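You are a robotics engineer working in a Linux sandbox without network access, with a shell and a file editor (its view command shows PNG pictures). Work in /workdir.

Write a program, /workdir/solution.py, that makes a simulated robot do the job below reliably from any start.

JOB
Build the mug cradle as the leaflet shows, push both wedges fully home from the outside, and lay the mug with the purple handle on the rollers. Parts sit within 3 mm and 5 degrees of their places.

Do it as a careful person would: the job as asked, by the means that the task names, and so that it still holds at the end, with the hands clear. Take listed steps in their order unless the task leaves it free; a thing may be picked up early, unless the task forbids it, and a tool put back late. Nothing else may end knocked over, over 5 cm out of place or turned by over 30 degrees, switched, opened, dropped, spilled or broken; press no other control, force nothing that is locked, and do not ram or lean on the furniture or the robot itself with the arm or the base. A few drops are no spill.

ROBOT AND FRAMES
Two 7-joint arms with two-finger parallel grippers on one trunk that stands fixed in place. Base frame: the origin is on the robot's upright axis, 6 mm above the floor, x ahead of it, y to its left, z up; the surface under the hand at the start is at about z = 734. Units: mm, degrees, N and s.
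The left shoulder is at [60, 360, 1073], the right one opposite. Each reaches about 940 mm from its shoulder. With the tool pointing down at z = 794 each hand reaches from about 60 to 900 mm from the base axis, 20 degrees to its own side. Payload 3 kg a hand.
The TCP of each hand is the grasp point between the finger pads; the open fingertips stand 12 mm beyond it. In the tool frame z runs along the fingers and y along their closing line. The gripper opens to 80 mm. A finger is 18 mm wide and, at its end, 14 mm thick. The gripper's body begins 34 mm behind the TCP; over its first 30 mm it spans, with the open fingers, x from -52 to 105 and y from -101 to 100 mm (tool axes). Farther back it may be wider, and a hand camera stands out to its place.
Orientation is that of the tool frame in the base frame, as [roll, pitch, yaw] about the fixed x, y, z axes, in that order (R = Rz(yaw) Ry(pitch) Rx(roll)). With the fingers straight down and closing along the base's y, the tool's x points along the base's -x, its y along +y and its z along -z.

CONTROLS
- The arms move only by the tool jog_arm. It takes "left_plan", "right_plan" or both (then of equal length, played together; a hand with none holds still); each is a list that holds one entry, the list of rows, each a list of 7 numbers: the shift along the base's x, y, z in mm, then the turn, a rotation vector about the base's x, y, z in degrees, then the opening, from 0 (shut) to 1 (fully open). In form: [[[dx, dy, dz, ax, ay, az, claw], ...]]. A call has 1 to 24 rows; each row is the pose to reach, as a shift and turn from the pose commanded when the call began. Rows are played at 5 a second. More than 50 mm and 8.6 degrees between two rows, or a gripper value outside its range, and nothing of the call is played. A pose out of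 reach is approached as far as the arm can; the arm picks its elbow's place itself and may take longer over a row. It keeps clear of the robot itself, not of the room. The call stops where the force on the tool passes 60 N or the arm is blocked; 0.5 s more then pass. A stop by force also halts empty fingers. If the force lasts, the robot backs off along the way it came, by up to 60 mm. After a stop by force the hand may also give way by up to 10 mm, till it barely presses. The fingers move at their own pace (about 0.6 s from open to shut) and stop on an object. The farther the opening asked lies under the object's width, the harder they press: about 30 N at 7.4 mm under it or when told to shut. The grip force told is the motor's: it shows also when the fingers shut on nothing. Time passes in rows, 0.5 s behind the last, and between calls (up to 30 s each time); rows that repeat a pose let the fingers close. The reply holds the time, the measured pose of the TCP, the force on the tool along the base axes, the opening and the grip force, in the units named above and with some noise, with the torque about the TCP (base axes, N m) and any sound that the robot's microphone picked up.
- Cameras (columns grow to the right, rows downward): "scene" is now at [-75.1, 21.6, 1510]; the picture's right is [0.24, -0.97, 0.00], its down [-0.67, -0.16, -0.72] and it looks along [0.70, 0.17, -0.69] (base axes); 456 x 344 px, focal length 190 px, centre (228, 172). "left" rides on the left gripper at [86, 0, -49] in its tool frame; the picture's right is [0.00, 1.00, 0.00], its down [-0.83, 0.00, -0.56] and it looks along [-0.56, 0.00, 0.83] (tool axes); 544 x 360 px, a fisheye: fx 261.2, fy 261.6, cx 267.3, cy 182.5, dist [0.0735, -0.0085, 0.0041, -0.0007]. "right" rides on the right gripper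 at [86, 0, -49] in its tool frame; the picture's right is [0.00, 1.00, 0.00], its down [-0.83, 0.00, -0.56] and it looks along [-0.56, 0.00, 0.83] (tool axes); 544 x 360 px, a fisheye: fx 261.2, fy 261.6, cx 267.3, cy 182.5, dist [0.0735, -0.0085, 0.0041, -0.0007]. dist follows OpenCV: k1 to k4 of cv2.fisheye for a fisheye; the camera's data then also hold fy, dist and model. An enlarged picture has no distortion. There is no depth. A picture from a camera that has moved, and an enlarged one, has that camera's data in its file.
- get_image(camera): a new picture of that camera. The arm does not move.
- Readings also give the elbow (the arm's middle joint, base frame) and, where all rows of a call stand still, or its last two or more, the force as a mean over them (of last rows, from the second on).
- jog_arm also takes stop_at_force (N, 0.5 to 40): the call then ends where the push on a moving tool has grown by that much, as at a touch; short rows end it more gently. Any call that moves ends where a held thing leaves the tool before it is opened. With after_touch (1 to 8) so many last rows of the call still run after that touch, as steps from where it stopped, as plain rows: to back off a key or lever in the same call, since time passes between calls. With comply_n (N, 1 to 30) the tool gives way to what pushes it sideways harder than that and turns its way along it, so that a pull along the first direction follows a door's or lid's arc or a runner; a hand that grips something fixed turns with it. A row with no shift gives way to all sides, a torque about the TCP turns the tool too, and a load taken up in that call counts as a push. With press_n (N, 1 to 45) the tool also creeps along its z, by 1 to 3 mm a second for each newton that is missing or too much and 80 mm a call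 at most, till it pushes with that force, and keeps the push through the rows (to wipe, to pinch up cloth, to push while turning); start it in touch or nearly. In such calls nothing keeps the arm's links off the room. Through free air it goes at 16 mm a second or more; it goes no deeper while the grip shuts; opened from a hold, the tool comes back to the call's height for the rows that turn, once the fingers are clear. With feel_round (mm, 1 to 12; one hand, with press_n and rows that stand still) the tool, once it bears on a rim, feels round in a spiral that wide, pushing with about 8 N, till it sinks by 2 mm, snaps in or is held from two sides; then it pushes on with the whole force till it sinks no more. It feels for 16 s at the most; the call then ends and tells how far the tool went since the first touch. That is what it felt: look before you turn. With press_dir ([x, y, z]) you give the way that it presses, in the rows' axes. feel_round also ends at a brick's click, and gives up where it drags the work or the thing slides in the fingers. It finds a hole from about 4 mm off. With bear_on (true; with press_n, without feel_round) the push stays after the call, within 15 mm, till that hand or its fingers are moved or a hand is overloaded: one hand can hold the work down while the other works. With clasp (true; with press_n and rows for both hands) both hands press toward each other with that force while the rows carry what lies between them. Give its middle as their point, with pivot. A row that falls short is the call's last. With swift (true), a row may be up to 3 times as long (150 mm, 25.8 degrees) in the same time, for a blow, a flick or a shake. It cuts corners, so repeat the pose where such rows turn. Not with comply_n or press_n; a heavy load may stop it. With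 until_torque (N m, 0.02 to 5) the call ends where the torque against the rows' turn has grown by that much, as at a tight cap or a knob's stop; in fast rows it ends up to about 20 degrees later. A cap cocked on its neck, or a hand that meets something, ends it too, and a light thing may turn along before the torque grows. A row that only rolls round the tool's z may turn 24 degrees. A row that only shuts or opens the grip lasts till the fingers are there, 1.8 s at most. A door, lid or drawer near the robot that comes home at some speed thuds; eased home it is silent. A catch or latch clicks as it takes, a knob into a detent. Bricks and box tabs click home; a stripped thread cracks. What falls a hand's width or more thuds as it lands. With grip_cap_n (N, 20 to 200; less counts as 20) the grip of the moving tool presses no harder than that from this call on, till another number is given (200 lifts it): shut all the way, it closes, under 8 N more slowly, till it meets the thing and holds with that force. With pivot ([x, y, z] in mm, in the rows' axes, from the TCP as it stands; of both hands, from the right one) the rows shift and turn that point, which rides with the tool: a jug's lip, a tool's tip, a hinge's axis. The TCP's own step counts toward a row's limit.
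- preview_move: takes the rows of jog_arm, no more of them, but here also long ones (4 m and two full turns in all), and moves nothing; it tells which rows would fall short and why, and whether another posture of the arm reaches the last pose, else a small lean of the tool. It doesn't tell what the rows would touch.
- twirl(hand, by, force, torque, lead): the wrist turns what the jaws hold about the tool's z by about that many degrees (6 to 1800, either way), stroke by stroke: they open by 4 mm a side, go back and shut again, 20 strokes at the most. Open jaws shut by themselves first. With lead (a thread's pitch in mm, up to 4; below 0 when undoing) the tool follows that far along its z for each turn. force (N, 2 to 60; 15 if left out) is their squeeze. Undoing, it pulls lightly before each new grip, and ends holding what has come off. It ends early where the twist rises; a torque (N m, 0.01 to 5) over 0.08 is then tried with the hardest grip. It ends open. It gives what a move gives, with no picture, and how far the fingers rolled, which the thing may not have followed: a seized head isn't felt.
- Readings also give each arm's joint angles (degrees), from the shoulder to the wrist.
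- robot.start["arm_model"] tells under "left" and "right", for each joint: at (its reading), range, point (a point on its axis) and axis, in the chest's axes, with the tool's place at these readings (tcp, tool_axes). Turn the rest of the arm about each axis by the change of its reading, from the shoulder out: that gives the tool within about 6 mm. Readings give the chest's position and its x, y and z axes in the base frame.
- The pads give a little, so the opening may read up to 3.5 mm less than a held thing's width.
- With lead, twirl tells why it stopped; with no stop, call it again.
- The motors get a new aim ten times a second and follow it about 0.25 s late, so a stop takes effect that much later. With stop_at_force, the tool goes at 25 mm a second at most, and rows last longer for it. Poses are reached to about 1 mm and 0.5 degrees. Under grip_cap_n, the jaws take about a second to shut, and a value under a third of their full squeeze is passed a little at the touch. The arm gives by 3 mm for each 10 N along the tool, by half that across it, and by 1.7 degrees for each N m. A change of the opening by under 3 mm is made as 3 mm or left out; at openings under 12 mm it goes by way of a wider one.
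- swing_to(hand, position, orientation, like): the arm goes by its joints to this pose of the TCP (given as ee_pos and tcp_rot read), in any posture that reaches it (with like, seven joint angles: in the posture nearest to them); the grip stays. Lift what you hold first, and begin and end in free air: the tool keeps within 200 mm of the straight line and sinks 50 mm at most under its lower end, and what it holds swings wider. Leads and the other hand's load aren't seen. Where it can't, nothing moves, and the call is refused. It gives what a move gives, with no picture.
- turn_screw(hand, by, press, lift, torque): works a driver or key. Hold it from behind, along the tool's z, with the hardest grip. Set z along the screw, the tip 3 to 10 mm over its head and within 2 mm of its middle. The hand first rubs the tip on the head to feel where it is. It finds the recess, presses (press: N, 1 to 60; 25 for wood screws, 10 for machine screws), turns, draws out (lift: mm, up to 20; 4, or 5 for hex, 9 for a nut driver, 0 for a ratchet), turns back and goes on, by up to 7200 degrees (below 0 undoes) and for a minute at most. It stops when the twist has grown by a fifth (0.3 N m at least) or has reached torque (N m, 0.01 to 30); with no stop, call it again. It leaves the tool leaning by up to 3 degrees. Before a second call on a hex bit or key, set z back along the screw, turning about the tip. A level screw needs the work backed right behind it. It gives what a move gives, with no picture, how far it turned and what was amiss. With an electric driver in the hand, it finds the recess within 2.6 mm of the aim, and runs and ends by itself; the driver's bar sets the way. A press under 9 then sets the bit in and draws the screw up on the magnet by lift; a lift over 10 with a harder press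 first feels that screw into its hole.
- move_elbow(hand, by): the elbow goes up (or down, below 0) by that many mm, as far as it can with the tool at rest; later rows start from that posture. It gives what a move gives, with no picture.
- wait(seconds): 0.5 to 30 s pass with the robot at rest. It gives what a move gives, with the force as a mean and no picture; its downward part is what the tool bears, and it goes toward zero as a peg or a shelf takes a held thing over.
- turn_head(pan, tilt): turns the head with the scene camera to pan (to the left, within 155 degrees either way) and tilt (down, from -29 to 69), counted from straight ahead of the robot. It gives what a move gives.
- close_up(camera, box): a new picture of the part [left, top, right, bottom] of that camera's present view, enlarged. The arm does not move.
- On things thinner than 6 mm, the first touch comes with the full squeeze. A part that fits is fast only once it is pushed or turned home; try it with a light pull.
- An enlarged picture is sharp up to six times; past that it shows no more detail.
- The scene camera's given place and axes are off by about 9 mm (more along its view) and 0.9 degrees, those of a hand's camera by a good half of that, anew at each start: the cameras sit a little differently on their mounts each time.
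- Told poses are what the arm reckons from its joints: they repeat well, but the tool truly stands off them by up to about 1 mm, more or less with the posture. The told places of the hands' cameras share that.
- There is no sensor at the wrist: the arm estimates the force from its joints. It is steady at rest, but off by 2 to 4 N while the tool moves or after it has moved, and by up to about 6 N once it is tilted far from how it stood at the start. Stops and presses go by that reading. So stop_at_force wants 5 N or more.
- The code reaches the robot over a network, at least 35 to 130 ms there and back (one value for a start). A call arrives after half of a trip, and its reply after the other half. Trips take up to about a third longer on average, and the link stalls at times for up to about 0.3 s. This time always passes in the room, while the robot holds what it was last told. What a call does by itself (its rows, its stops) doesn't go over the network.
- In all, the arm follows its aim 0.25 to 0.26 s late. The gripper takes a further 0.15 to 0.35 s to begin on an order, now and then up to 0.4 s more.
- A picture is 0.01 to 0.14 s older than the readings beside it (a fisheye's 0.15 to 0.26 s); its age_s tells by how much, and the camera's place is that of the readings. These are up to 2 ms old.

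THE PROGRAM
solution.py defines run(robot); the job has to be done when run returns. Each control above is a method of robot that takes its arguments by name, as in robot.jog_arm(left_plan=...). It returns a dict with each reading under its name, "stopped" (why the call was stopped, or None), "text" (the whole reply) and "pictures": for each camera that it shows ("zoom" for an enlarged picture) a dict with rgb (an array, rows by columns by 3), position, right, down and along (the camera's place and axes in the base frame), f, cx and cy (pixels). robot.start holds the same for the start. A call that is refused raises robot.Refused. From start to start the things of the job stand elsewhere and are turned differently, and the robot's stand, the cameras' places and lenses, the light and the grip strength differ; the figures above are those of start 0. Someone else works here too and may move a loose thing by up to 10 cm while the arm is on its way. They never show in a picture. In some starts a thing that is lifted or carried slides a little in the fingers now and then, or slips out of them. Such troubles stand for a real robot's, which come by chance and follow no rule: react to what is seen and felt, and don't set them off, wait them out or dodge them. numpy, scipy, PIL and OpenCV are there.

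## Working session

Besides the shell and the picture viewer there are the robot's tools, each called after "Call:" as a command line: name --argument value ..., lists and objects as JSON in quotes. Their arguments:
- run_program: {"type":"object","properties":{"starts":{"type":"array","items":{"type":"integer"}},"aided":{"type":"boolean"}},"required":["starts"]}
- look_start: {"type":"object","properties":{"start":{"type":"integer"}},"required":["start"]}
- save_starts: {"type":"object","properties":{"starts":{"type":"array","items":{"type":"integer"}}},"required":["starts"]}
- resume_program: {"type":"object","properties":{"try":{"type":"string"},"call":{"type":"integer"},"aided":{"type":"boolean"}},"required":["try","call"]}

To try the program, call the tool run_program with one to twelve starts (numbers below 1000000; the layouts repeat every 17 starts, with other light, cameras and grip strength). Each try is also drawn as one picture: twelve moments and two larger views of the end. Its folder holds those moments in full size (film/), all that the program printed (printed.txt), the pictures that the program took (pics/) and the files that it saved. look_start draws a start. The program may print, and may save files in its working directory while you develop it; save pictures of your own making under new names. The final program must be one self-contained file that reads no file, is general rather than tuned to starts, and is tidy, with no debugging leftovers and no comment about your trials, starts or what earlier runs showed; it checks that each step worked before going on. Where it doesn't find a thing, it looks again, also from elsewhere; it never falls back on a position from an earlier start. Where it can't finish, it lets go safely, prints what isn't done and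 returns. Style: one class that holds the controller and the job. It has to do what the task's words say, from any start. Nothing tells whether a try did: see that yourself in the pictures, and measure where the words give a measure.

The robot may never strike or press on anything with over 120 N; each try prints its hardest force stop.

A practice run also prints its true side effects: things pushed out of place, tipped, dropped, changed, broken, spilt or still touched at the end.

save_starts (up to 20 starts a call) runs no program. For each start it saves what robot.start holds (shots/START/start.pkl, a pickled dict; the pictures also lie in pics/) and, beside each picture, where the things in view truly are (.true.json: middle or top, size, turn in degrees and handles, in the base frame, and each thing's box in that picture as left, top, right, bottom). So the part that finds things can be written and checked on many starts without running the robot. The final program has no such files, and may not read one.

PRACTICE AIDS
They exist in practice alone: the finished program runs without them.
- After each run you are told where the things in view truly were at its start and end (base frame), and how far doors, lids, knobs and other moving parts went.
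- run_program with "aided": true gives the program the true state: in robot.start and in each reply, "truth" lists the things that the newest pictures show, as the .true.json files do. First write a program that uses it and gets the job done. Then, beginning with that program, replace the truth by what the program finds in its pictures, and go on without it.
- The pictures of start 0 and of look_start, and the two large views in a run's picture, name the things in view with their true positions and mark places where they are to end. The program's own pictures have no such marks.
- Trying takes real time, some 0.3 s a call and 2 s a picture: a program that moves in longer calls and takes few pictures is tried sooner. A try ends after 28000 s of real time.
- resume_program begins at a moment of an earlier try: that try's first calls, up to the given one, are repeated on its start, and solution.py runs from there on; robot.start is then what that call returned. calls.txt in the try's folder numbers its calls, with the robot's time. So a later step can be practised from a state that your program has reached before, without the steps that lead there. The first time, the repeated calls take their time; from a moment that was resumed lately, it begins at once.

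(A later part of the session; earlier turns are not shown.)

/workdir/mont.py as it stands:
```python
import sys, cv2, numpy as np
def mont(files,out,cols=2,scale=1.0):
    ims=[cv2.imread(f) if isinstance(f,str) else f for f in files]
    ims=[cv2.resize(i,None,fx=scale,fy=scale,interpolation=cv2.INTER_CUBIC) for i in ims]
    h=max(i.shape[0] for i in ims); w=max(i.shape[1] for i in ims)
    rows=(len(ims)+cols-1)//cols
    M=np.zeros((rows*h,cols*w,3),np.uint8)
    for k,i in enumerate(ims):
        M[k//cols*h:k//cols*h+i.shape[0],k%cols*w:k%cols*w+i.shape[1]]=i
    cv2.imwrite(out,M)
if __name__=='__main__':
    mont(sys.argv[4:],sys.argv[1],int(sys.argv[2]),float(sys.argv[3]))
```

Call:
run_program --starts '[0]' --aided true

```text
start 0: the program ran to its end; ended at 273 s after 226 calls; force stops 0; side effects: cr key1 is still touched; picture: runs/015_start0/film.png
truly, at the start (base frame, mm): cradle cheek middle [757.0, 303.0, 810.0], turned -86.0 degrees; rubber roller middle [788.0, -86.0, 762.0], turned 4.0 degrees; locking wedge middle [627.0, 324.0, 756.0], turned -119.0 degrees; cradle cheek middle [761.0, 245.0, 810.0], turned -86.0 degrees; rubber roller middle [792.0, -138.0, 762.0], turned 4.0 degrees; locking wedge middle [598.0, 203.0, 756.0], turned -76.0 degrees; hand rest middle [621.0, 66.0, 753.0], turned -84.0 degrees; blank mug with a purple handle middle [668.0, 436.0, 793.0], turned 4.0 degrees; slotted block middle [773.0, 275.0, 754.0], turned -86.0 degrees; roller rest middle [790.0, -112.0, 750.0], turned -86.0 degrees; cradle base middle [756.0, 75.0, 756.0], turned -86.0 degrees; cradle parts board middle [720.0, 72.0, 740.0], turned -86.0 degrees
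truly, at the end (base frame, mm): cradle cheek middle [751.0, 142.0, 812.0], turned -88.0 degrees; rubber roller middle [795.0, 80.0, 783.0], turned 92.0 degrees; locking wedge middle [627.0, 324.0, 756.0], turned -119.0 degrees; cradle cheek middle [755.0, 17.0, 812.0], turned -88.0 degrees; rubber roller middle [740.0, 78.0, 783.0], turned 92.0 degrees; locking wedge middle [383.0, 510.0, 1021.0], turned -30.0 degrees; hand rest middle [698.0, 77.0, 853.0], turned -88.0 degrees; blank mug with a purple handle middle [668.0, 436.0, 793.0], turned 4.0 degrees
right cheek: 0.6 mm and 0.1 degrees from its place 0.9387755102040817
left cheek: 1.0 mm and 0.2 degrees from its place 0.9590909090909091
rear roller: 1.7 mm and 1.1 degrees from its place 0.8918918918918919
front roller: 1.6 mm and 1.0 degrees from its place 0.8842975206611571
hand rest: 0.8 mm and 0.1 degrees from its place 0.9236363636363636
right wedge: the base is no longer where it was
not done: the base is no longer where it was
clock 272.6 calls 226 real 387
```

```bash
cd /workdir/runs/015_start0; grep -v -E "travel|set_jaws|judge|-> ease|ease " log.txt | cut -c1-190 | head -90; ls ov | wc -l
```

```text
   0    0.0     0  build
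   0    0.0     0   take_stock
   0    0.0     0    find_base
   0    0.0     0     overlook 0
   4    3.1     5     calibrate left base
   4    3.1     5      centre_camera left
   6    3.1     7       -> centre_camera [[ns,ns],[pad,pad]] cpu 0.1
   6    3.1     7      face left [[756.   76.  765.2]] -5 65 380
   9    6.6     9      face left [[756.   76.  765.2]] 80 50 310
  12    9.9    12      face left [[756.   76.  765.2]] 25 38 330
  14   12.8    15       fit calibrate base <[756.3  75.3 764. ] x4 z[-0.0, -0.0, 1.0]> sup 0.88/676 |err [ 0.3  0.3 -1.6] yaw -86.0 tilt 0 d [-3.5  3.5 -1.2  0.  -0.   1.1] k 1.001
  14   12.8    15       fit calibrate base <[756.3  75.3 764. ] x4 z[-0.0, -0.0, 1.0]> sup 0.88/676 |err [ 0.3  0.3 -1.6] yaw -86.0 tilt 0 d [-3.3  3.7 -1.2  0.  -0.  -1.9] k 1.001
  14   12.8    16       fit calibrate base <[756.3  75.3 764. ] x4 z[-0.0, -0.0, 1.0]> sup 0.88/676 |err [ 0.3  0.3 -1.6] yaw -86.0 tilt 0 d [-3.7  3.3 -1.2  0.  -0.   4.1] k 1.001
  14   12.8    16       fit calibrate base <[756.3  75.3 764. ] x4 z[-0.0, -0.0, 1.0]> sup 0.88/676 |err [ 0.3  0.3 -1.6] yaw -86.0 tilt 0 d [-3.1  3.8 -1.2  0.  -0.  -4.9] k 1.001
  14   12.8    16      -> calibrate [base,list5,[pad,pad]] cpu 1.4
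  14   12.8    16     calibrate right base
  14   12.8    16      centre_camera right
  16   12.8    18       -> centre_camera [[ns,ns],[pad,pad]] cpu 0.1
  16   12.8    18      face right [[756.3  75.3 764. ]] -5 65 380
  16   12.8    18        park left
  20   19.5    22      face right [[756.3  75.3 764. ]] 80 50 310
  23   22.8    25      face right [[756.3  75.3 764. ]] 25 38 330
  25   25.8    28       fit calibrate base <[755.6  75.  765.2] x4 z[-0.0, 0.0, 1.0]> sup 0.87/671 |err [-0.4 -0.  -0.4] yaw -86.0 tilt 0 d [-0.7 -0.3 -0.  -0.  -0.   0.7] k 1.001
  25   25.8    29       fit calibrate base <[755.6  75.  765.2] x4 z[-0.0, 0.0, 1.0]> sup 0.87/671 |err [-0.4 -0.  -0.4] yaw -86.0 tilt 0 d [-1.2 -4.2 -0.  -0.  -0.  -2.3] k 1.001
  25   25.8    29       fit calibrate base <[755.6  75.  765.2] x4 z[-0.0, 0.0, 1.0]> sup 0.87/670 |err [-0.4 -0.  -0.4] yaw -86.0 tilt 0 d [-4.7 -4.3  3.9 -0.  -0.   3.7] k 1.001
  25   25.8    29       fit calibrate base <[755.6  75.  765.2] x4 z[-0.0, 0.0, 1.0]> sup 0.88/674 |err [-0.4 -0.  -0.4] yaw -86.0 tilt 0 d [-0.7 -0.2 -0.  -0.  -0.  -5.3] k 1.001
  25   25.8    29      -> calibrate [base,list5,[pad,pad]] cpu 1.5
  25   25.8    30      fit find_base base <[756.   75.2 764.8] x4 z[-0.0, 0.0, 1.0]> sup 0.88/1354 |err [-0.   0.2 -0.8] yaw -86.0 tilt 0 d [ 0.4  0.2 -0.4 -0.  -0.   0.2] k 1.001
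  25   25.8    30     -> find_base base cpu 5.0
  25   25.8    30    board_reach [-1. -0. -0.] arr(70,) arr(61,)
  25   25.8    30     -> board_reach 198.0 cpu 0.0
  25   25.8    30    board_reach [0. 1. 0.] arr(120,) arr(23,)
  25   25.8    30     -> board_reach 396.0 cpu 0.0
  25   25.8    30    board_reach [-0. -1. -0.] arr(120,) arr(23,)
  25   25.8    30     -> board_reach 398.0 cpu 0.0
  25   25.8    30    find slotted block
  25   25.8    30     examine slotted block [748.  268.  780.5] 52
  25   25.8    30      look_round [748.  268.  780.5] 174.3 52
  25   25.8    30       face left arr(8, 3) -22.4 52 270
  27   30.5    33       face left arr(8, 3) 47.6 52 270
  29   33.4    36       -> look_round [ns,ns] cpu 0.1
  29   33.4    38       fit examine slotted block <[772.8 275.3 746.7] x4 z[-0.0, 0.0, 1.0]> sup 0.93/368 |err [-0.2  0.3  0.7] yaw -86.0 tilt 0 d [ 0.   0.   0.1 -0.  -0.   0. ] 
  29   33.4    38      -> examine True cpu 2.2
  29   33.4    38    find_missing
  29   33.4    38     find mug
  29   33.4    38      examine mug [704.  472.  803.5] 52
  29   33.4    38       look_round [704.  472.  803.5] 138.1 52
  29   33.4    38        face left arr(8, 3) -39.9 52 270
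  31   39.3    43        face left arr(8, 3) 30.1 52 270
  33   42.2    45        -> look_round [ns,ns] cpu 0.1
  33   42.2    47        fit examine mug <[688.2 437.3 746.2] x-176 z[0.0, -0.0, 1.0]> sup 0.95/344 |err [-0.4 -0.1  0.4] yaw 4.0 tilt 0 d [-0. -0.  0.  0.  0.  0.] 
  33   42.2    48       -> examine True cpu 2.7
  33   42.2    48      -> find None cpu 3.0
  33   42.2    48     find hand rest
  33   42.2    48      examine hand rest [620.   64.  760.9] 52
  33   42.2    48       look_round [620.   64.  760.9] 149.4 52
  33   42.2    48        face left arr(8, 3) -2.1 52 270
  33   42.2    48          park right
  36   51.6    54        face left arr(8, 3) 67.9 52 270
  38   54.5    57        -> look_round [ns,ns] cpu 0.2
  38   54.5    59        fit examine hand rest <[621.   66.3 745.6] x6 z[-0.01, 0.0, 1.0]> sup 0.90/347 |err [-0.1  0.3 -0.4] yaw -84.0 tilt 0 d [ 0. -0. -0. -0.  0. -0.] 
  38   54.5    59       -> examine True cpu 2.7
  38   54.5    59      -> find None cpu 3.1
  38   54.5    59     find roller
  38   54.5    59      examine roller [816.  -80.  761.2] 52
  38   54.5    60       look_round [816.  -80.  761.2] 97.4 52
  38   54.5    60        face right arr(8, 3) -9.7 52 270
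  40   61.0    64        face right arr(8, 3) 60.3 52 270
  42   63.9    66        -> look_round [ns,ns] cpu 0.2
  42   63.9    67        fit examine roller <[788.1 -85.7 762.6] x4 z[-0.0, -0.02, 1.0]> sup 0.98/237 |err [0.1 0.3 0.6] yaw 4.0 tilt 0 d [ 0. -0.  0.  0.  0.  0.] 
  42   63.9    67       -> examine True cpu 1.1
  42   63.9    67     find roller
  42   63.9    68      examine roller [ 820.  -140.   761.2] 52
  42   63.9    68       look_round [ 820.  -140.   761.2] 97.4 52
  42   63.9    68        face right arr(8, 3) -13.9 52 270
  44   68.0    71        face right arr(8, 3) 56.1 52 270
  46   70.9    73        -> look_round [ns,ns] cpu 0.2
  46   70.9    74        fit examine roller <[ 791.3 -136.9  761.6] x4 z[-0.0, 0.0, 1.0]> sup 0.97/232 |err [-0.7  1.1 -0.4] yaw 4.0 tilt 0 d [-0.  -0.   0.  -0.1 -0.  -0. ] 
  46   70.9    74       -> examine True cpu 1.1
  46   70.9    74     find wedge
  46   70.9    75      examine wedge [624.  324.  750.5] 52
  46   70.9    75       look_round [624.  324.  750.5] 41.4 52
  46   70.9    75        face left arr(8, 3) -26.3 52 270
  48   75.7    78        face left arr(8, 3) 43.7 52 270
  50   78.6    80        -> look_round [ns,ns] cpu 0.2
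  50   78.6    82        fit examine wedge <[624.2 319.7 746.3] x62 z[-0.0, -0.0, 1.0]> sup 1.00/233 |err [-0.5 -0.   0.5] yaw -119.0 tilt 0 d [-0.  0.  0. -0. -0.  0.] 
  50   78.6    82       -> examine True cpu 1.5
  50   78.6    82     find wedge
  50   78.6    82      examine wedge [600.  196.  750.9] 52
  50   78.6    82       look_round [600.  196.  750.9] 41.4 52
73
```

```bash
cd /workdir/runs/015_start0; tail -50 log.txt | cut -c1-200
```

```text
 212  253.6   352     fit_cradle [ns,ns]
 212  253.6   352       fit fit_cradle base <[758.1  76.2 764.3] x4 z[-0.01, 0.05, 1.02]> sup 1.00/70 |err [ 1.1  0.7 -1.5] yaw -86.0 tilt 0 d [ 0.2  0.2  0.1 -0.8  0.2  0.1] 
 212  253.6   352       fit fit_cradle cheek <[775.4  14.3 764. ] x4 z[-0.0, -0.0, 1.02]> sup 0.85/99 |err [ 1.3  1.2 -0.3] yaw -86.0 tilt 0 d [0.8 0.3 0.2 0.9 0.1 0. ] 
 212  253.6   352       fit fit_cradle cheek <[765.7 138.7 766.1] x4 z[-0.01, 0.02, 1.02]> sup 0.17/2 |err [0.4 1.5 1.7] yaw -86.0 tilt 0 d [-0.  -0.1 -0.1  0.1  0.   0. ] 
 212  253.6   352       fit fit_cradle roller <[799.   78.  782.1] x94 z[-0.37, 0.01, 0.96]> sup 0.77/101 |err [ 2.   1.  -0.9] yaw 94.0 tilt 11 d [-0.1 -0.1 -0.1  0.   0.2  0.1] 
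 212  253.6   352       fit fit_cradle roller <[739.5  75.6 780.6] x94 z[-0.13, 0.0, 1.02]> sup 0.61/44 |err [-2.5  1.6 -2.4] yaw 94.0 tilt 11 d [ 0.   1.6 -0.1  0.1  0.   0.1] 
 212  253.6   352       fit fit_cradle hand rest <[700.7  73.  846.4] x5 z[-0.0, 0.03, 1.02]> sup 0.88/295 |err [-0.4  2.2  0.5] yaw -86.0 tilt 0 d [ 0.7 -0.7 -0.5 -0.3  0.2  0.1] 
 212  253.6   352     fit_held [ns,ns] wedge
 212  253.6   352       fit fit_held wedge <[707.3 -23.1 855.4] x94 z[-0.01, 0.0, 1.0]> sup 0.79/26 |err [-0.1  0.9 -1.5] yaw -86.0 tilt 1 d [ 0.1  0.  -0.2 -0.1  0.5  0.2] 
 212  253.6   352     ease wedge <[706.8 -23.3 855.8] x94 z[-0.0, -0.0, 1.02]>
 213  255.1   354      -> ease True cpu 0.0
 215  255.1   355     fit_cradle [ns,ns]
 215  255.1   355       fit fit_cradle base <[756.8  76.4 764.2] x5 z[-0.01, 0.14, 1.07]> sup 0.90/74 |err [-0.1 -0.  -2.2] yaw -86.0 tilt 0 d [-0.4  0.4 -0.  -2.7  0.7  0.2] 
 215  255.1   355       fit fit_cradle cheek <[775.3  13.3 761.1] x5 z[-0.01, 0.06, 1.07]> sup 0.31/41 |err [ 0.1  2.6 -0.8] yaw -86.0 tilt 0 d [ 0.6 -0.2  0.2 -0.5  0.1  0.2] 
 215  255.1   355       fit fit_cradle cheek <[765.4 139.4 768.9] x5 z[-0.02, 0.07, 1.07]> sup 0.50/8 |err [-0.9  4.2  6.9] yaw -86.0 tilt 0 d [-0.  0. -0.  0. -0. -0.] 
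 215  255.1   355       fit fit_cradle roller <[798.6  78.8 782. ] x94 z[-0.4, 0.05, 1.0]> sup 0.47/61 |err [ 1.6  1.8 -1. ] yaw 94.0 tilt 11 d [-0.2  0.9 -0.2  0.   0.1  0.1] 
 215  255.1   355       fit fit_cradle roller <[737.4  75.9 781.2] x94 z[-0.14, 0.05, 1.06]> sup 0.70/49 |err [-4.6  1.9 -1.8] yaw 94.0 tilt 11 d [ 0.   0.4 -0.2  0.   0.1  0.2] 
 215  255.1   355       fit fit_cradle hand rest <[698.   75.7 850.7] x5 z[-0.01, 0.08, 1.07]> sup 0.31/98 |err [-3.1  5.3  5.1] yaw -86.0 tilt 0 d [ 1.2 -0.2  0.   0.   0.1  0.5] 
 215  255.1   355     fit_held [ns,ns] wedge
 215  255.1   355       fit fit_held wedge <[706.5 -22.2 857.9] x94 z[0.0, -0.01, 1.0]> sup 0.80/28 |err [0.2 1.7 1.1] yaw -86.0 tilt 2 d [ 0.3 -0.1  2.7  0.2  0.8 -0.2] 
 215  255.1   355     ease wedge <[703.1 -18.3 857.7] x94 z[-0.01, 0.06, 1.07]>
 216  256.6   357      -> ease True cpu 0.0
 216  256.6   357     ease wedge <[701.2  11.7 857.6] x94 z[-0.01, 0.06, 1.07]>
 217  258.5   362      -> ease True cpu 0.0
 219  258.5   363     fit_cradle [ns,ns]
 219  258.5   364       fit fit_cradle base <[755.6  80.7 763.6] x3 z[-0.03, 0.29, 1.26]> sup 0.06/9 |err [ 0.9 -2.1 -4.5] yaw -88.0 tilt 0 d [ 0.  -0.1  0.   0.7  0.1 -0.1] 
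 219  258.5   364       fit fit_cradle cheek <[772.   14.4 750.4] x4 z[-0.05, 0.21, 1.24]> sup 0.26/43 |err [-1.4  5.3 -4.1] yaw -88.0 tilt 1 d [ 0.   0.2  0.1  0.   0.1 -0.1] 
 219  258.5   364       fit fit_cradle cheek <[768.9 147.6 777.7] x3 z[-0.05, 0.23, 1.25]> sup 0.17/16 |err [-1.8 14.1 24.3] yaw -88.0 tilt 1 d [-0.1  0.4  0.   0.1 -0.  -0. ] 
 219  258.5   364       fit fit_cradle roller <[801.1  85.4 783. ] x90 z[-0.47, 0.21, 1.18]> sup 0.32/33 |err [6.1 5.4 0. ] yaw 92.0 tilt 11 d [ 0.   0.2 -0.   0.   0.  -0. ] 
 219  258.5   364       fit fit_cradle roller <[733.5  83.2 783.9] x91 z[-0.19, 0.21, 1.24]> sup 0.18/14 |err [-6.5  4.2  0.9] yaw 92.0 tilt 11 d [-0.  -0.1  0.   0.   0.   0. ] 
 219  258.5   364       fit fit_cradle hand rest <[687.8  93.9 865. ] x4 z[-0.05, 0.25, 1.25]> sup 0.26/93 |err [-11.5  15.6  20.7] yaw -88.0 tilt 0 d [ 0.5  0.1 -0.3 -0.4 -0.1  0.2] 
 219  258.5   364     fit_held [ns,ns] wedge
 219  258.5   364       fit fit_held wedge <[700.5  13.2 856.6] x94 z[-0.01, 0.08, 1.0]> sup 0.45/14 |err [0.1 1.9 0.3] yaw -86.0 tilt 2 d [-0.3 -0.  -0.6 -0.1  5.1 -0.1] 
 219  258.5   364       fit fit_held wedge <[700.   19.8 859.8] x95 z[0.05, -0.71, 0.71]> sup 0.46/11 |err [ 0.3 -0.9  4.4] yaw -86.0 tilt 2 d [-0.6 -0.   1.2  0.  -0.3 -0.1] 
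 219  258.5   364       fit fit_held wedge <[700.1  19.5 859.8] x95 z[0.05, -0.7, 0.71]> sup 0.57/13 |err [ 0.3 -1.   4.5] yaw -86.0 tilt 2 d [-0.7 -0.   1.2  0.   4.2  0. ] 
 219  258.5   364       fit fit_held wedge <[700.5  13.3 854.3] x94 z[0.0, -0.04, 1.0]> sup 0.59/19 |err [ 0.2  0.8 -1.4] yaw -86.0 tilt 2 d [ 0.9 -0.  -0.1 -0.   2.3 -0.1] 
 219  258.5   364     off_seat wedge right wedge <[700.5  13.3 854.3] x94 z[0.0, -0.04, 1.0]>
 219  258.5   364      -> off_seat [23.2,2.7] cpu 0.0
 220  261.7   371     ease wedge <[686.9  -5.8 859.2] x91 z[-0.05, 0.21, 1.24]>
 221  263.4   375      -> ease True cpu 0.0
 223  263.4   376     fit_cradle [ns,ns]
 223  263.4   376    PRINT right wedge: the base is no longer where it was
 223  263.4   376   PRINT not done: the base is no longer where it was
 223  263.4   376   park left
 223  263.4   376    travel left <[ 400.   500.  1025.5] x150 z[0.0, 0.0, -1.0]>
 225  269.9   383     -> travel True cpu 0.0
 225  269.9   383   park right
 225  269.9   383    travel right <[ 400.  -500.  1025.5] x-150 z[0.0, 0.0, -1.0]>
 226  272.6   387     -> travel True cpu 0.0
 226  272.6   387   -> build None cpu 33.9
```

View /workdir/runs/015_start0/film.png

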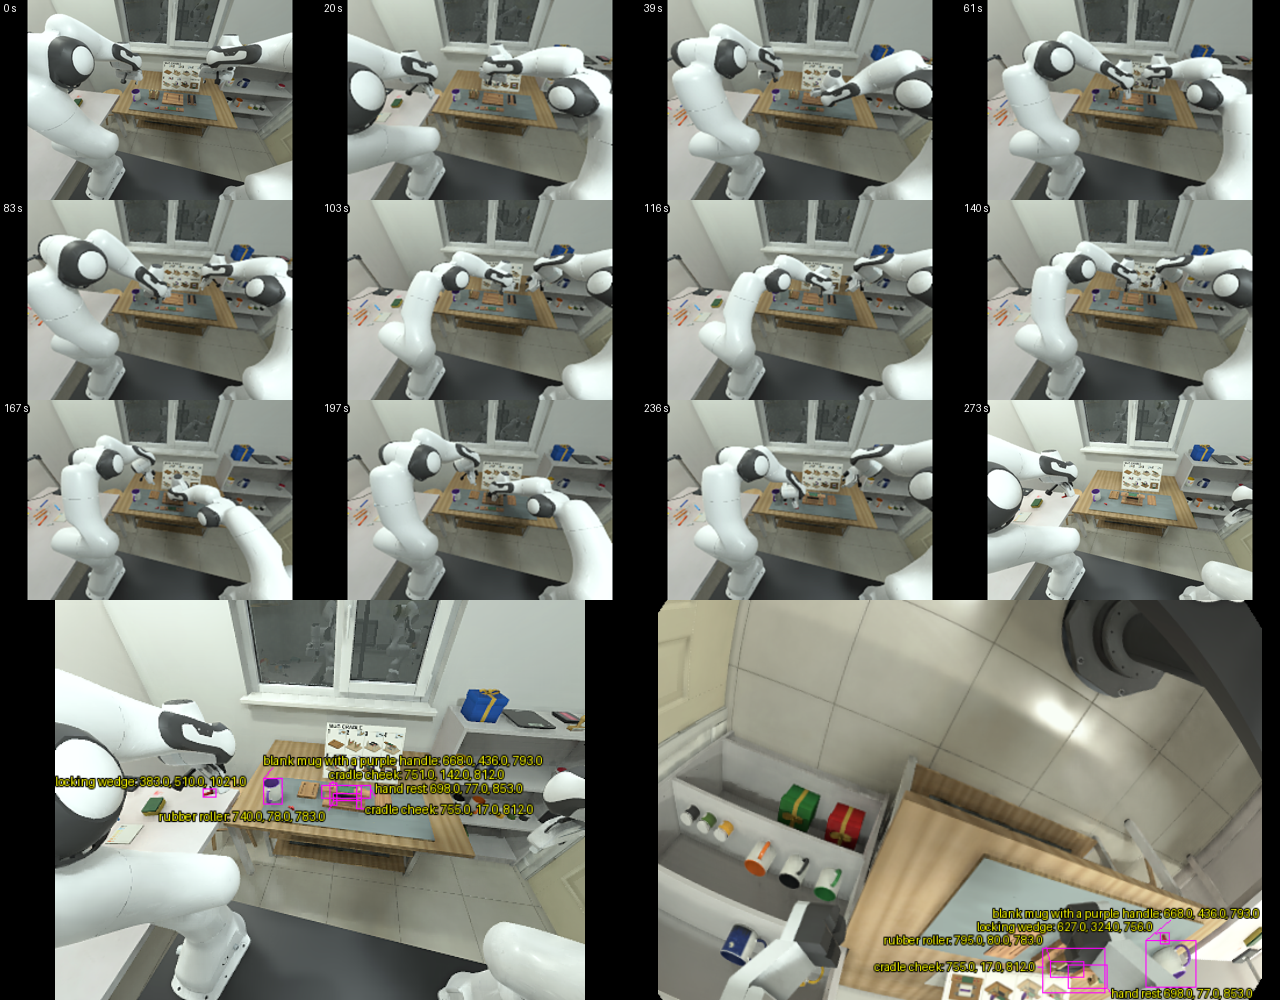

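```bash
cd /workdir/runs/015_start0; grep -E "plan|take |recheck|fit_held |mount|PRINT|face|!" log.txt | grep -v "fit_held \[" | sed -n '23,100p' | cut -c1-190; ls ov | tail -22 | tr '\n' ' '; cd ov; python3 /workdir/mont.py /workdir/pics/m.png 2 0.7 $(ls *fit_held* | awk 'NR==2||NR==5||NR==8||NR==14||NR==17||NR==18')
```

```text
  54   85.7    89     -> plan plan(left,6,cost 0.5,place None) cpu 0.0
  54   85.7    89    plan cheek right cheek
  54   85.7    89     -> plan plan(left,6,cost 0.5,place None) cpu 0.0
  54   85.7    89    take left cheek ns
  55   89.5    91     recheck left cheek
  56   89.5    92       fit recheck cheek <[775.4 246.1 764.4] x4 z[-0.0, -0.0, 1.0]> sup 0.99/103 |err [-0.4  0.   0.9] yaw -86.0 tilt 0 d [-0.2 -0.3  0.7  0.1  0.1 -0.1] 
  62  100.3   112     face right arr(15, 3) 85 26 330
  65  103.4   121       fit fit_held cheek <[772.7  13.5 798.5] x4 z[-0.0, 0.01, 1.0]> sup 0.98/253 |err [0.  0.8 0.1] yaw -86.0 tilt 0 d [-0.   0.4  0.1 -0.1  0.1  0.3] 
  68  104.9   126       fit fit_held cheek <[771.4  14.2 783.1] x4 z[0.0, -0.0, 1.0]> sup 0.96/250 |err [-0.2  0.1 -0.3] yaw -86.0 tilt 0 d [-0.5  0.1 -0.5  0.2  0.1  0.1] 
  71  106.4   130       fit fit_held cheek <[773.4  14.1 784.6] x4 z[-0.01, 0.0, 1.0]> sup 0.96/251 |err [0.4 0.2 1.1] yaw -86.0 tilt 0 d [ 0.1  0.2  0.4 -0.1 -0.2  0.1] 
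  74  107.7   134       fit fit_held cheek <[771.8  13.9 784. ] x4 z[-0.0, 0.0, 1.0]> sup 0.95/252 |err [-1.   0.9 -0.4] yaw -86.0 tilt 0 d [-0.2 -0.1 -0.3  0.1  0.2  0.1] 
  76  109.0   141         ! {'stopped': "stopped in row 3 (left hand): the force on the tool changed by as much as was asked; the commanded pose now lies on the row's line, as far along as t
  78  110.2   143       fit fit_held cheek <[772.8  14.  776.2] x4 z[-0.01, 0.0, 1.0]> sup 0.95/213 |err [-0.3  0.  -0.3] yaw -86.0 tilt 1 d [ 0.8  0.   0.9 -0.  -0.5 -0.1] 
  82  113.1   150       fit fit_held cheek <[772.8  13.7 784.3] x4 z[-0.0, 0.0, 1.0]> sup 0.98/252 |err [ 0.   1.  -0.1] yaw -87.0 tilt 0 d [-0.1  0.2 -0.3 -0.   0.1  0. ] 
  84  114.4   157         ! {'stopped': "stopped in row 4 (left hand): the force on the tool changed by as much as was asked; the commanded pose now lies on the row's line, as far along as t
  86  116.0   159       fit fit_held cheek <[772.5  14.2 766. ] x4 z[-0.0, 0.0, 1.0]> sup 0.92/202 |err [-0.3  0.2  0.5] yaw -86.0 tilt 0 d [-0.1 -0.1  0.1  0.1 -0.   0.1] 
  90  119.3   165     PRINT right cheek: 0.6 mm and 0.1 degrees from its place 0.9387755102040817
  90  119.3   165   mount left cheek
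  90  119.3   165    plan cheek left cheek
  90  119.3   165     -> plan plan(left,6,cost 0.4,place None) cpu 0.0
  90  119.3   165    take left cheek ns
  91  121.9   167     recheck left cheek
  92  121.9   168       fit recheck cheek <[772.  303.4 763.8] x4 z[0.0, -0.0, 1.0]> sup 0.98/102 |err [ 0.4 -0.6  0.4] yaw -86.0 tilt 0 d [ 0.6 -0.9  0.2  0.1  0.2 -0.1] 
  97  129.3   179     face right arr(15, 3) 85 26 330
 100  131.5   185       fit fit_held cheek <[762.4 139.2 799.4] x4 z[0.0, 0.0, 1.0]> sup 0.99/235 |err [-0.3  0.2 -0. ] yaw -86.0 tilt 0 d [-1.3  0.3  0.7  0.  -0.1  0.3] 
 103  133.0   190       fit fit_held cheek <[764.3 138.8 783.6] x4 z[0.0, 0.0, 1.0]> sup 0.99/233 |err [-0.3  0.8  0.3] yaw -86.0 tilt 0 d [ 0.2  0.3 -0.1 -0.1  0.1  0.1] 
 105  134.4   197         ! {'stopped': "stopped in row 4 (left hand): the force on the tool changed by as much as was asked; the commanded pose now lies on the row's line, as far along as t
 107  136.0   199       fit fit_held cheek <[764.  138.8 766.2] x4 z[-0.0, 0.0, 1.0]> sup 0.98/185 |err [-0.8  0.8 -0.2] yaw -86.0 tilt 0 d [-0.7  0.2 -0.1  0.1  0.2 -0.1] 
 111  139.5   204     PRINT left cheek: 1.0 mm and 0.2 degrees from its place 0.9590909090909091
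 111  139.5   204   mount rear roller
 111  139.5   204    plan roller rear roller
 111  139.5   205     -> plan plan(right,62,cost 2.2,place None) cpu 0.2
 111  139.5   205    plan roller rear roller
 111  139.5   205     -> plan plan(right,62,cost 2.2,place None) cpu 0.2
 111  139.5   205    take right roller ns
 114  148.8   210     recheck right roller
 115  148.8   211       fit recheck roller <[787.7 -85.3 761.7] x4 z[0.01, 0.0, 1.0]> sup 0.96/126 |err [-0.3  0.7 -0.3] yaw 4.0 tilt 0 d [-0.4  0.4 -0.9 -0.2  0.7 -0.1] 
 121  159.6   222     face left arr(54, 3) 75 35 330
 124  162.6   227       fit fit_held roller <[796.1  80.1 816.2] x94 z[-0.36, -0.02, 0.93]> sup 0.82/110 |err [0.1 1.1 0.2] yaw 94.0 tilt 22 d [ 1.7 -0.5 -0.3 -0.   0.   0.1] 
 127  164.1   230       fit fit_held roller <[796.1  78.9 804.7] x94 z[-0.36, -0.03, 0.93]> sup 0.88/112 |err [0.1 1.9 0.7] yaw 94.0 tilt 22 d [ 0.1  0.2  0.5  0.  -0.3 -0. ] 
 131  166.8   235       fit fit_held roller <[796.9  79.3 787.6] x94 z[-0.36, -0.04, 0.93]> sup 0.83/75 |err [-0.1  2.3 -0.4] yaw 94.0 tilt 22 d [ 1.2 -0.3 -1.4 -0.1 -1.1  0.1] 
 135  170.4   239     PRINT rear roller: 1.7 mm and 1.1 degrees from its place 0.8918918918918919
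 135  170.4   239   mount front roller
 135  170.4   239    plan roller front roller
 135  170.4   239     -> plan plan(right,102,cost 0.8,place None) cpu 0.3
 135  170.4   239    take right roller ns
 138  176.9   243     recheck right roller
 139  176.9   244       fit recheck roller <[ 792.  -137.   763.3] x4 z[0.01, 0.0, 1.0]> sup 0.95/116 |err [0.  1.  1.3] yaw 4.0 tilt 0 d [ 0.7 -0.2  1.7  0.   0.4  0.3] 
 145  187.5   256     face left arr(54, 3) 75 35 330
 148  188.7   259       fit fit_held roller <[742.1  72.2 817.8] x94 z[-0.12, -0.01, 0.99]> sup 0.88/92 |err [-0.9  1.2  0.8] yaw 94.0 tilt 6 d [-2.7 -0.3  1.4  0.1 -0.   0. ] 
 151  190.3   263       fit fit_held roller <[741.8  74.6 804.4] x94 z[-0.12, -0.01, 0.99]> sup 0.91/87 |err [-0.2  1.6  1.4] yaw 94.0 tilt 6 d [-0.2 -0.2  0.1  0.   0.1 -0. ] 
 155  193.1   268       fit fit_held roller <[742.4  76.1 787.3] x95 z[-0.12, -0.02, 0.99]> sup 0.77/49 |err [ 0.4  3.1 -0.7] yaw 94.0 tilt 6 d [ 1.6 -0.4 -1.2  0.  -1.   0.2] 
 159  195.7   273       fit fit_held roller <[741.4  73.2 805.7] x93 z[-0.12, 0.0, 0.99]> sup 0.91/88 |err [-0.6  1.2  0.7] yaw 93.0 tilt 7 d [-1.6  0.3  1.3  0.   1.  -0.2] 
 162  197.1   277       fit fit_held roller <[741.7  75.4 804. ] x94 z[-0.12, -0.01, 0.99]> sup 0.90/88 |err [-0.3  1.4  1. ] yaw 94.0 tilt 6 d [ 0.1  0.1 -0.1  0.   0.  -0. ] 
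 166  199.8   282       fit fit_held roller <[742.6  75.8 787.8] x94 z[-0.12, -0.03, 0.99]> sup 0.77/49 |err [-0.4  2.8 -0.2] yaw 94.0 tilt 6 d [ 1.1 -0.2 -1.4  0.  -1.1  0.2] 
 170  203.2   287     PRINT front roller: 1.6 mm and 1.0 degrees from its place 0.8842975206611571
 170  203.2   287    -> mount None cpu 3.0
 170  203.2   287   mount hand rest
 170  203.2   287    plan hand rest hand rest
 170  203.2   287     -> plan plan(left,14,cost 0.0,place None) cpu 0.0
 170  203.2   287    take left hand rest ns
 174  212.7   294     recheck left hand rest
 175  212.7   294       fit recheck hand rest <[621.   66.1 746. ] x6 z[-0.01, -0.0, 1.0]> sup 0.92/188 |err [-0.1  0.1  0. ] yaw -84.0 tilt 0 d [-0.  -0.2  0.1  0.1 -0.   0. ] 
 180  220.3   302     face right arr(24, 3) 55 26 350
 183  224.1   308       fit fit_held hand rest <[699.4  72.1 904.9] x4 z[0.02, 0.0, 1.0]> sup 0.96/303 |err [-0.4  0.1 -0.2] yaw -86.0 tilt 1 d [-0.3  0.   0.  -0.   0.8  0.1] 
 186  226.1   312       fit fit_held hand rest <[699.9  72.6 878.8] x4 z[-0.0, -0.0, 1.0]> sup 0.96/302 |err [-0.1  0.6 -0.2] yaw -86.0 tilt 0 d [-0.2  0.3 -0.4 -0.  -0.1 -0.1] 
 188  227.5   317         ! {'stopped': "stopped in row 5 (left hand): the force on the tool changed by as much as was asked; the commanded pose now lies on the row's line, as far along as t
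 190  229.7   319       fit fit_held hand rest <[700.5  71.8 845.6] x4 z[0.0, 0.0, 1.0]> sup 0.95/282 |err [-0.5  0.8 -0.4] yaw -86.0 tilt 0 d [ 0.  -0.4  0.1 -0.2  0.1 -0. ] 
 194  233.1   323     PRINT hand rest: 0.8 mm and 0.1 degrees from its place 0.9236363636363636
 194  233.1   323   mount right wedge
 194  233.1   323    plan wedge right wedge
 194  233.1   323     -> plan plan(left,13,cost 1.3,place None) cpu 0.0
 194  233.1   323    plan wedge right wedge
 194  233.1   323     -> plan plan(left,17,cost 0.6,place None) cpu 0.0
 194  233.1   323    take left wedge ns
 196  236.3   326     recheck left wedge
 197  236.3   326       fit recheck wedge <[599.6 200.  746.8] x104 z[0.0, -0.01, 1.0]> sup 1.00/126 |err [0.4 1.6 1. ] yaw -76.0 tilt 0 d [ 1.2  0.1  1.1 -0.  -0.3 -0.1] 
 203  246.5   338     face right arr(46, 3) 20 18 300
0166_fit_cradle_base.jpg 0166_fit_held_roller.jpg 0170_fit_cradle_base.jpg 0175_recheck_handrest.jpg 0183_fit_cradle_base.jpg 0183_fit_held_handrest.jpg 0186_fit_cradle_base.jpg 0186_fit_held_handrest.jpg 0190_fit_cradle_base.jpg 0190_fit_held_handrest.jpg 0194_fit_cradle_base.jpg 0197_recheck_wedge.jpg 0206_fit_cradle_base.jpg 0206_fit_held_wedge.jpg 0209_fit_cradle_base.jpg 0209_fit_held_wedge.jpg 0212_fit_cradle_base.jpg 0212_fit_held_wedge.jpg 0215_fit_cradle_base.jpg 0215_fit_held_wedge.jpg 0219_fit_cradle_base.jpg 0219_fit_held_wedge.jpg 
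```

View /workdir/pics/m.png

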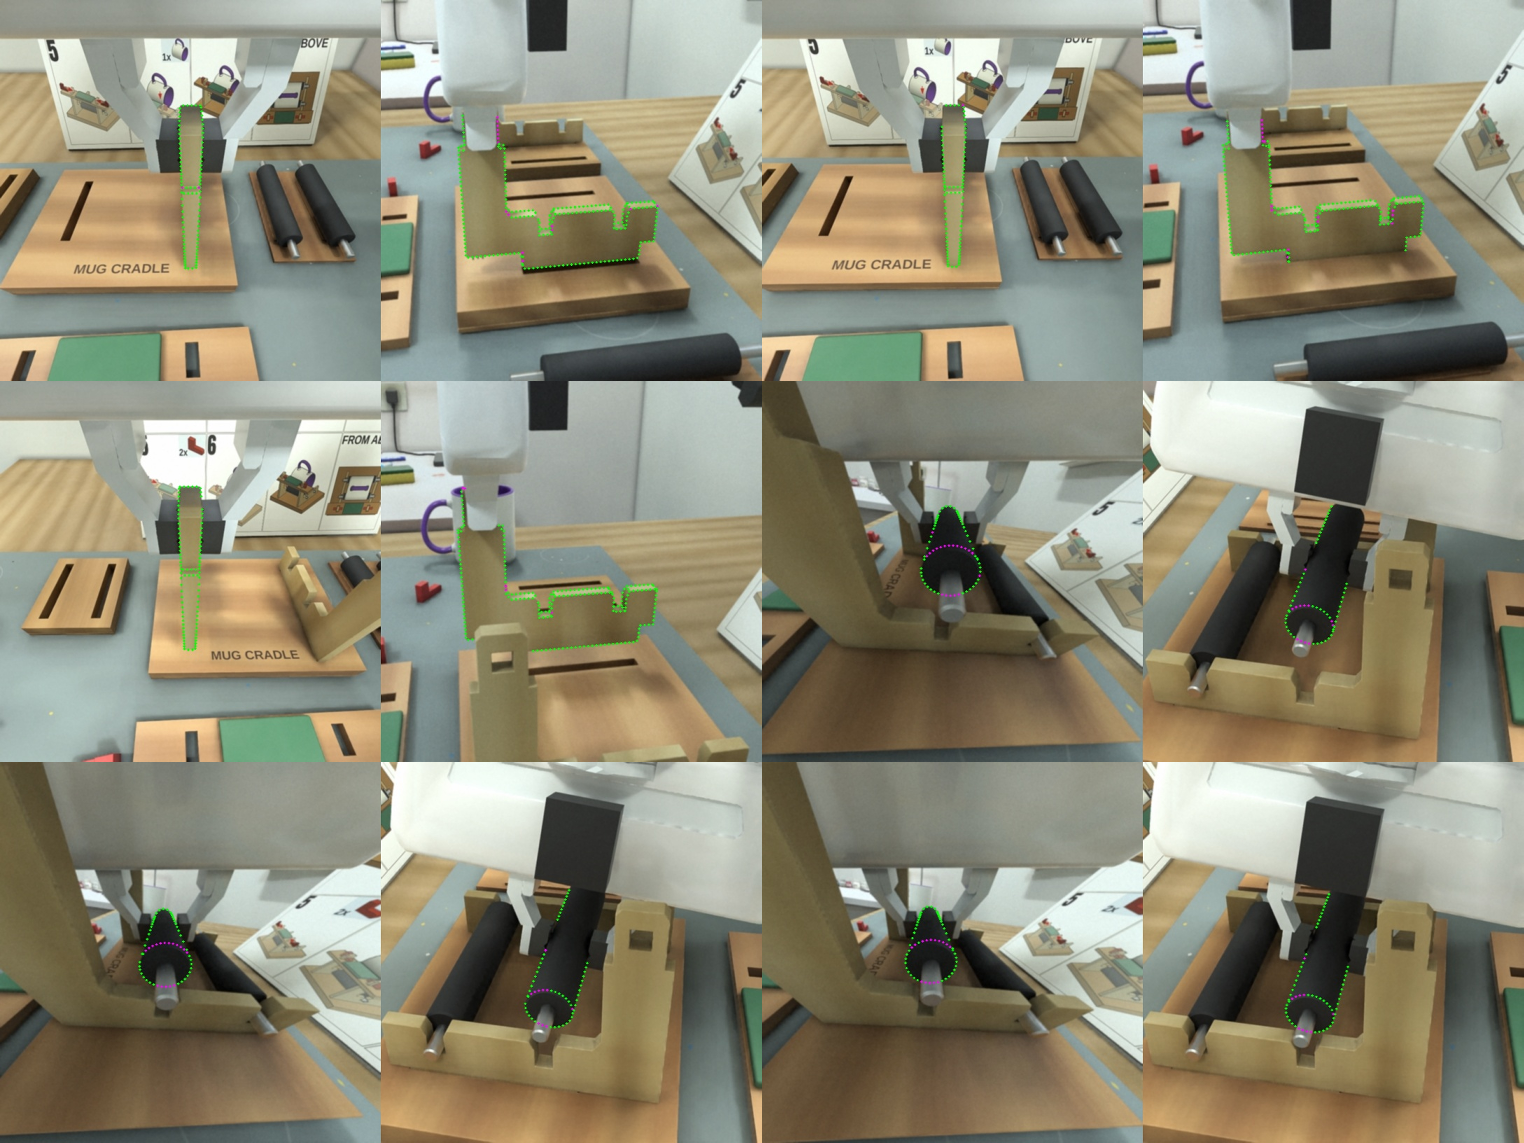

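```bash
cd /workdir/runs/015_start0; sed -n '/^  62 /,/^  86 /p' log.txt | grep -E "ease cheek|fit fit_cradle|!" | cut -c1-400 | sed 's/the force on the tool changed.*\.\.\.//' ; cd ov; python3 /workdir/mont.py /workdir/pics/m.png 1 1 0206_fit_cradle_base.jpg
```

```text
  65  103.4   121       fit fit_cradle base <[755.9  75.6 765.1] x4 z[-0.0, 0.0, 1.0]> sup 1.00/336 |err [-0.1  0.6 -0.5] yaw -86.0 tilt 0 d [ 0.   0.   0.1  0.  -0.   0. ] 
  65  103.4   121     ease cheek <[772.3  13.9 784.1] x4 z[-0.0, 0.0, 1.0]>
  68  104.9   126       fit fit_cradle base <[755.9  75.6 765.1] x4 z[-0.0, 0.0, 1.0]> sup 0.99/343 |err [-0.1  0.6 -0.5] yaw -86.0 tilt 0 d [-0.  -0.1  0.  -0.1  0.  -0. ] 
  68  104.9   126     ease cheek <[772.3  14.  784.2] x4 z[-0.0, 0.0, 1.0]>
  71  106.4   130       fit fit_cradle base <[755.4  75.8 764.6] x4 z[0.0, 0.0, 1.0]> sup 1.00/347 |err [-0.6  0.8 -1. ] yaw -86.0 tilt 0 d [-0.  -0.  -0.2 -0.   0.1  0. ] 
  71  106.4   130     ease cheek <[771.8  14.2 783.7] x4 z[0.0, 0.0, 1.0]>
  74  107.7   134       fit fit_cradle base <[755.6  75.6 765. ] x4 z[-0.0, 0.0, 1.0]> sup 0.99/344 |err [-0.4  0.6 -0.7] yaw -86.0 tilt 0 d [ 0.  -0.   0.1 -0.  -0.1 -0. ] 
  74  107.7   134     ease cheek <[772.1  14.  782.6] x4 z[-0.0, 0.0, 1.0]>
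  75  109.0   137     ease cheek <[772.1  13.9 764.8] x4 z[-0.0, 0.0, 1.0]>
  76  109.0   141         ! {'stopped': "stopped in row 3 (left hand): the force on the tool changed by as much as was asked; the commanded pose now lies on the row's line, as far along as the tool got", 'stopped in row 3 (left hand)': "the force on the tool changed by as much as was ask [0.9, -1.3, 0.0] [0.2, 0.8, 0.9]
  78  110.2   142       fit fit_cradle base <[756.   75.7 765.2] x4 z[-0.0, 0.0, 1.0]> sup 0.98/342 |err [-1.   0.7 -0.4] yaw -86.0 tilt 0 d [ 0.   0.   0.1  0.  -0.1 -0. ] 
  79  111.9   146     ease cheek <[772.6  14.1 784.3] x4 z[-0.0, 0.0, 1.0]>
  82  113.1   150       fit fit_cradle base <[756.2  75.9 765.2] x4 z[-0.0, 0.0, 1.0]> sup 0.99/345 |err [-0.8  0.9 -0.4] yaw -86.0 tilt 0 d [-0. -0.  0. -0.  0.  0.] 
  82  113.1   150     ease cheek <[772.8  14.3 782.8] x4 z[-0.0, 0.0, 1.0]>
  83  114.4   153     ease cheek <[772.8  14.3 765. ] x4 z[-0.0, 0.0, 1.0]>
  84  114.4   157         ! {'stopped': "stopped in row 4 (left hand): the force on the tool changed by as much as was asked; the commanded pose now lies on the row's line, as far along as the tool got", 'stopped in row 4 (left hand)': "the force on the tool changed by as much as was ask [0.0, 0.1, 0.6] [0.3, 0.8, 0.9]
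```

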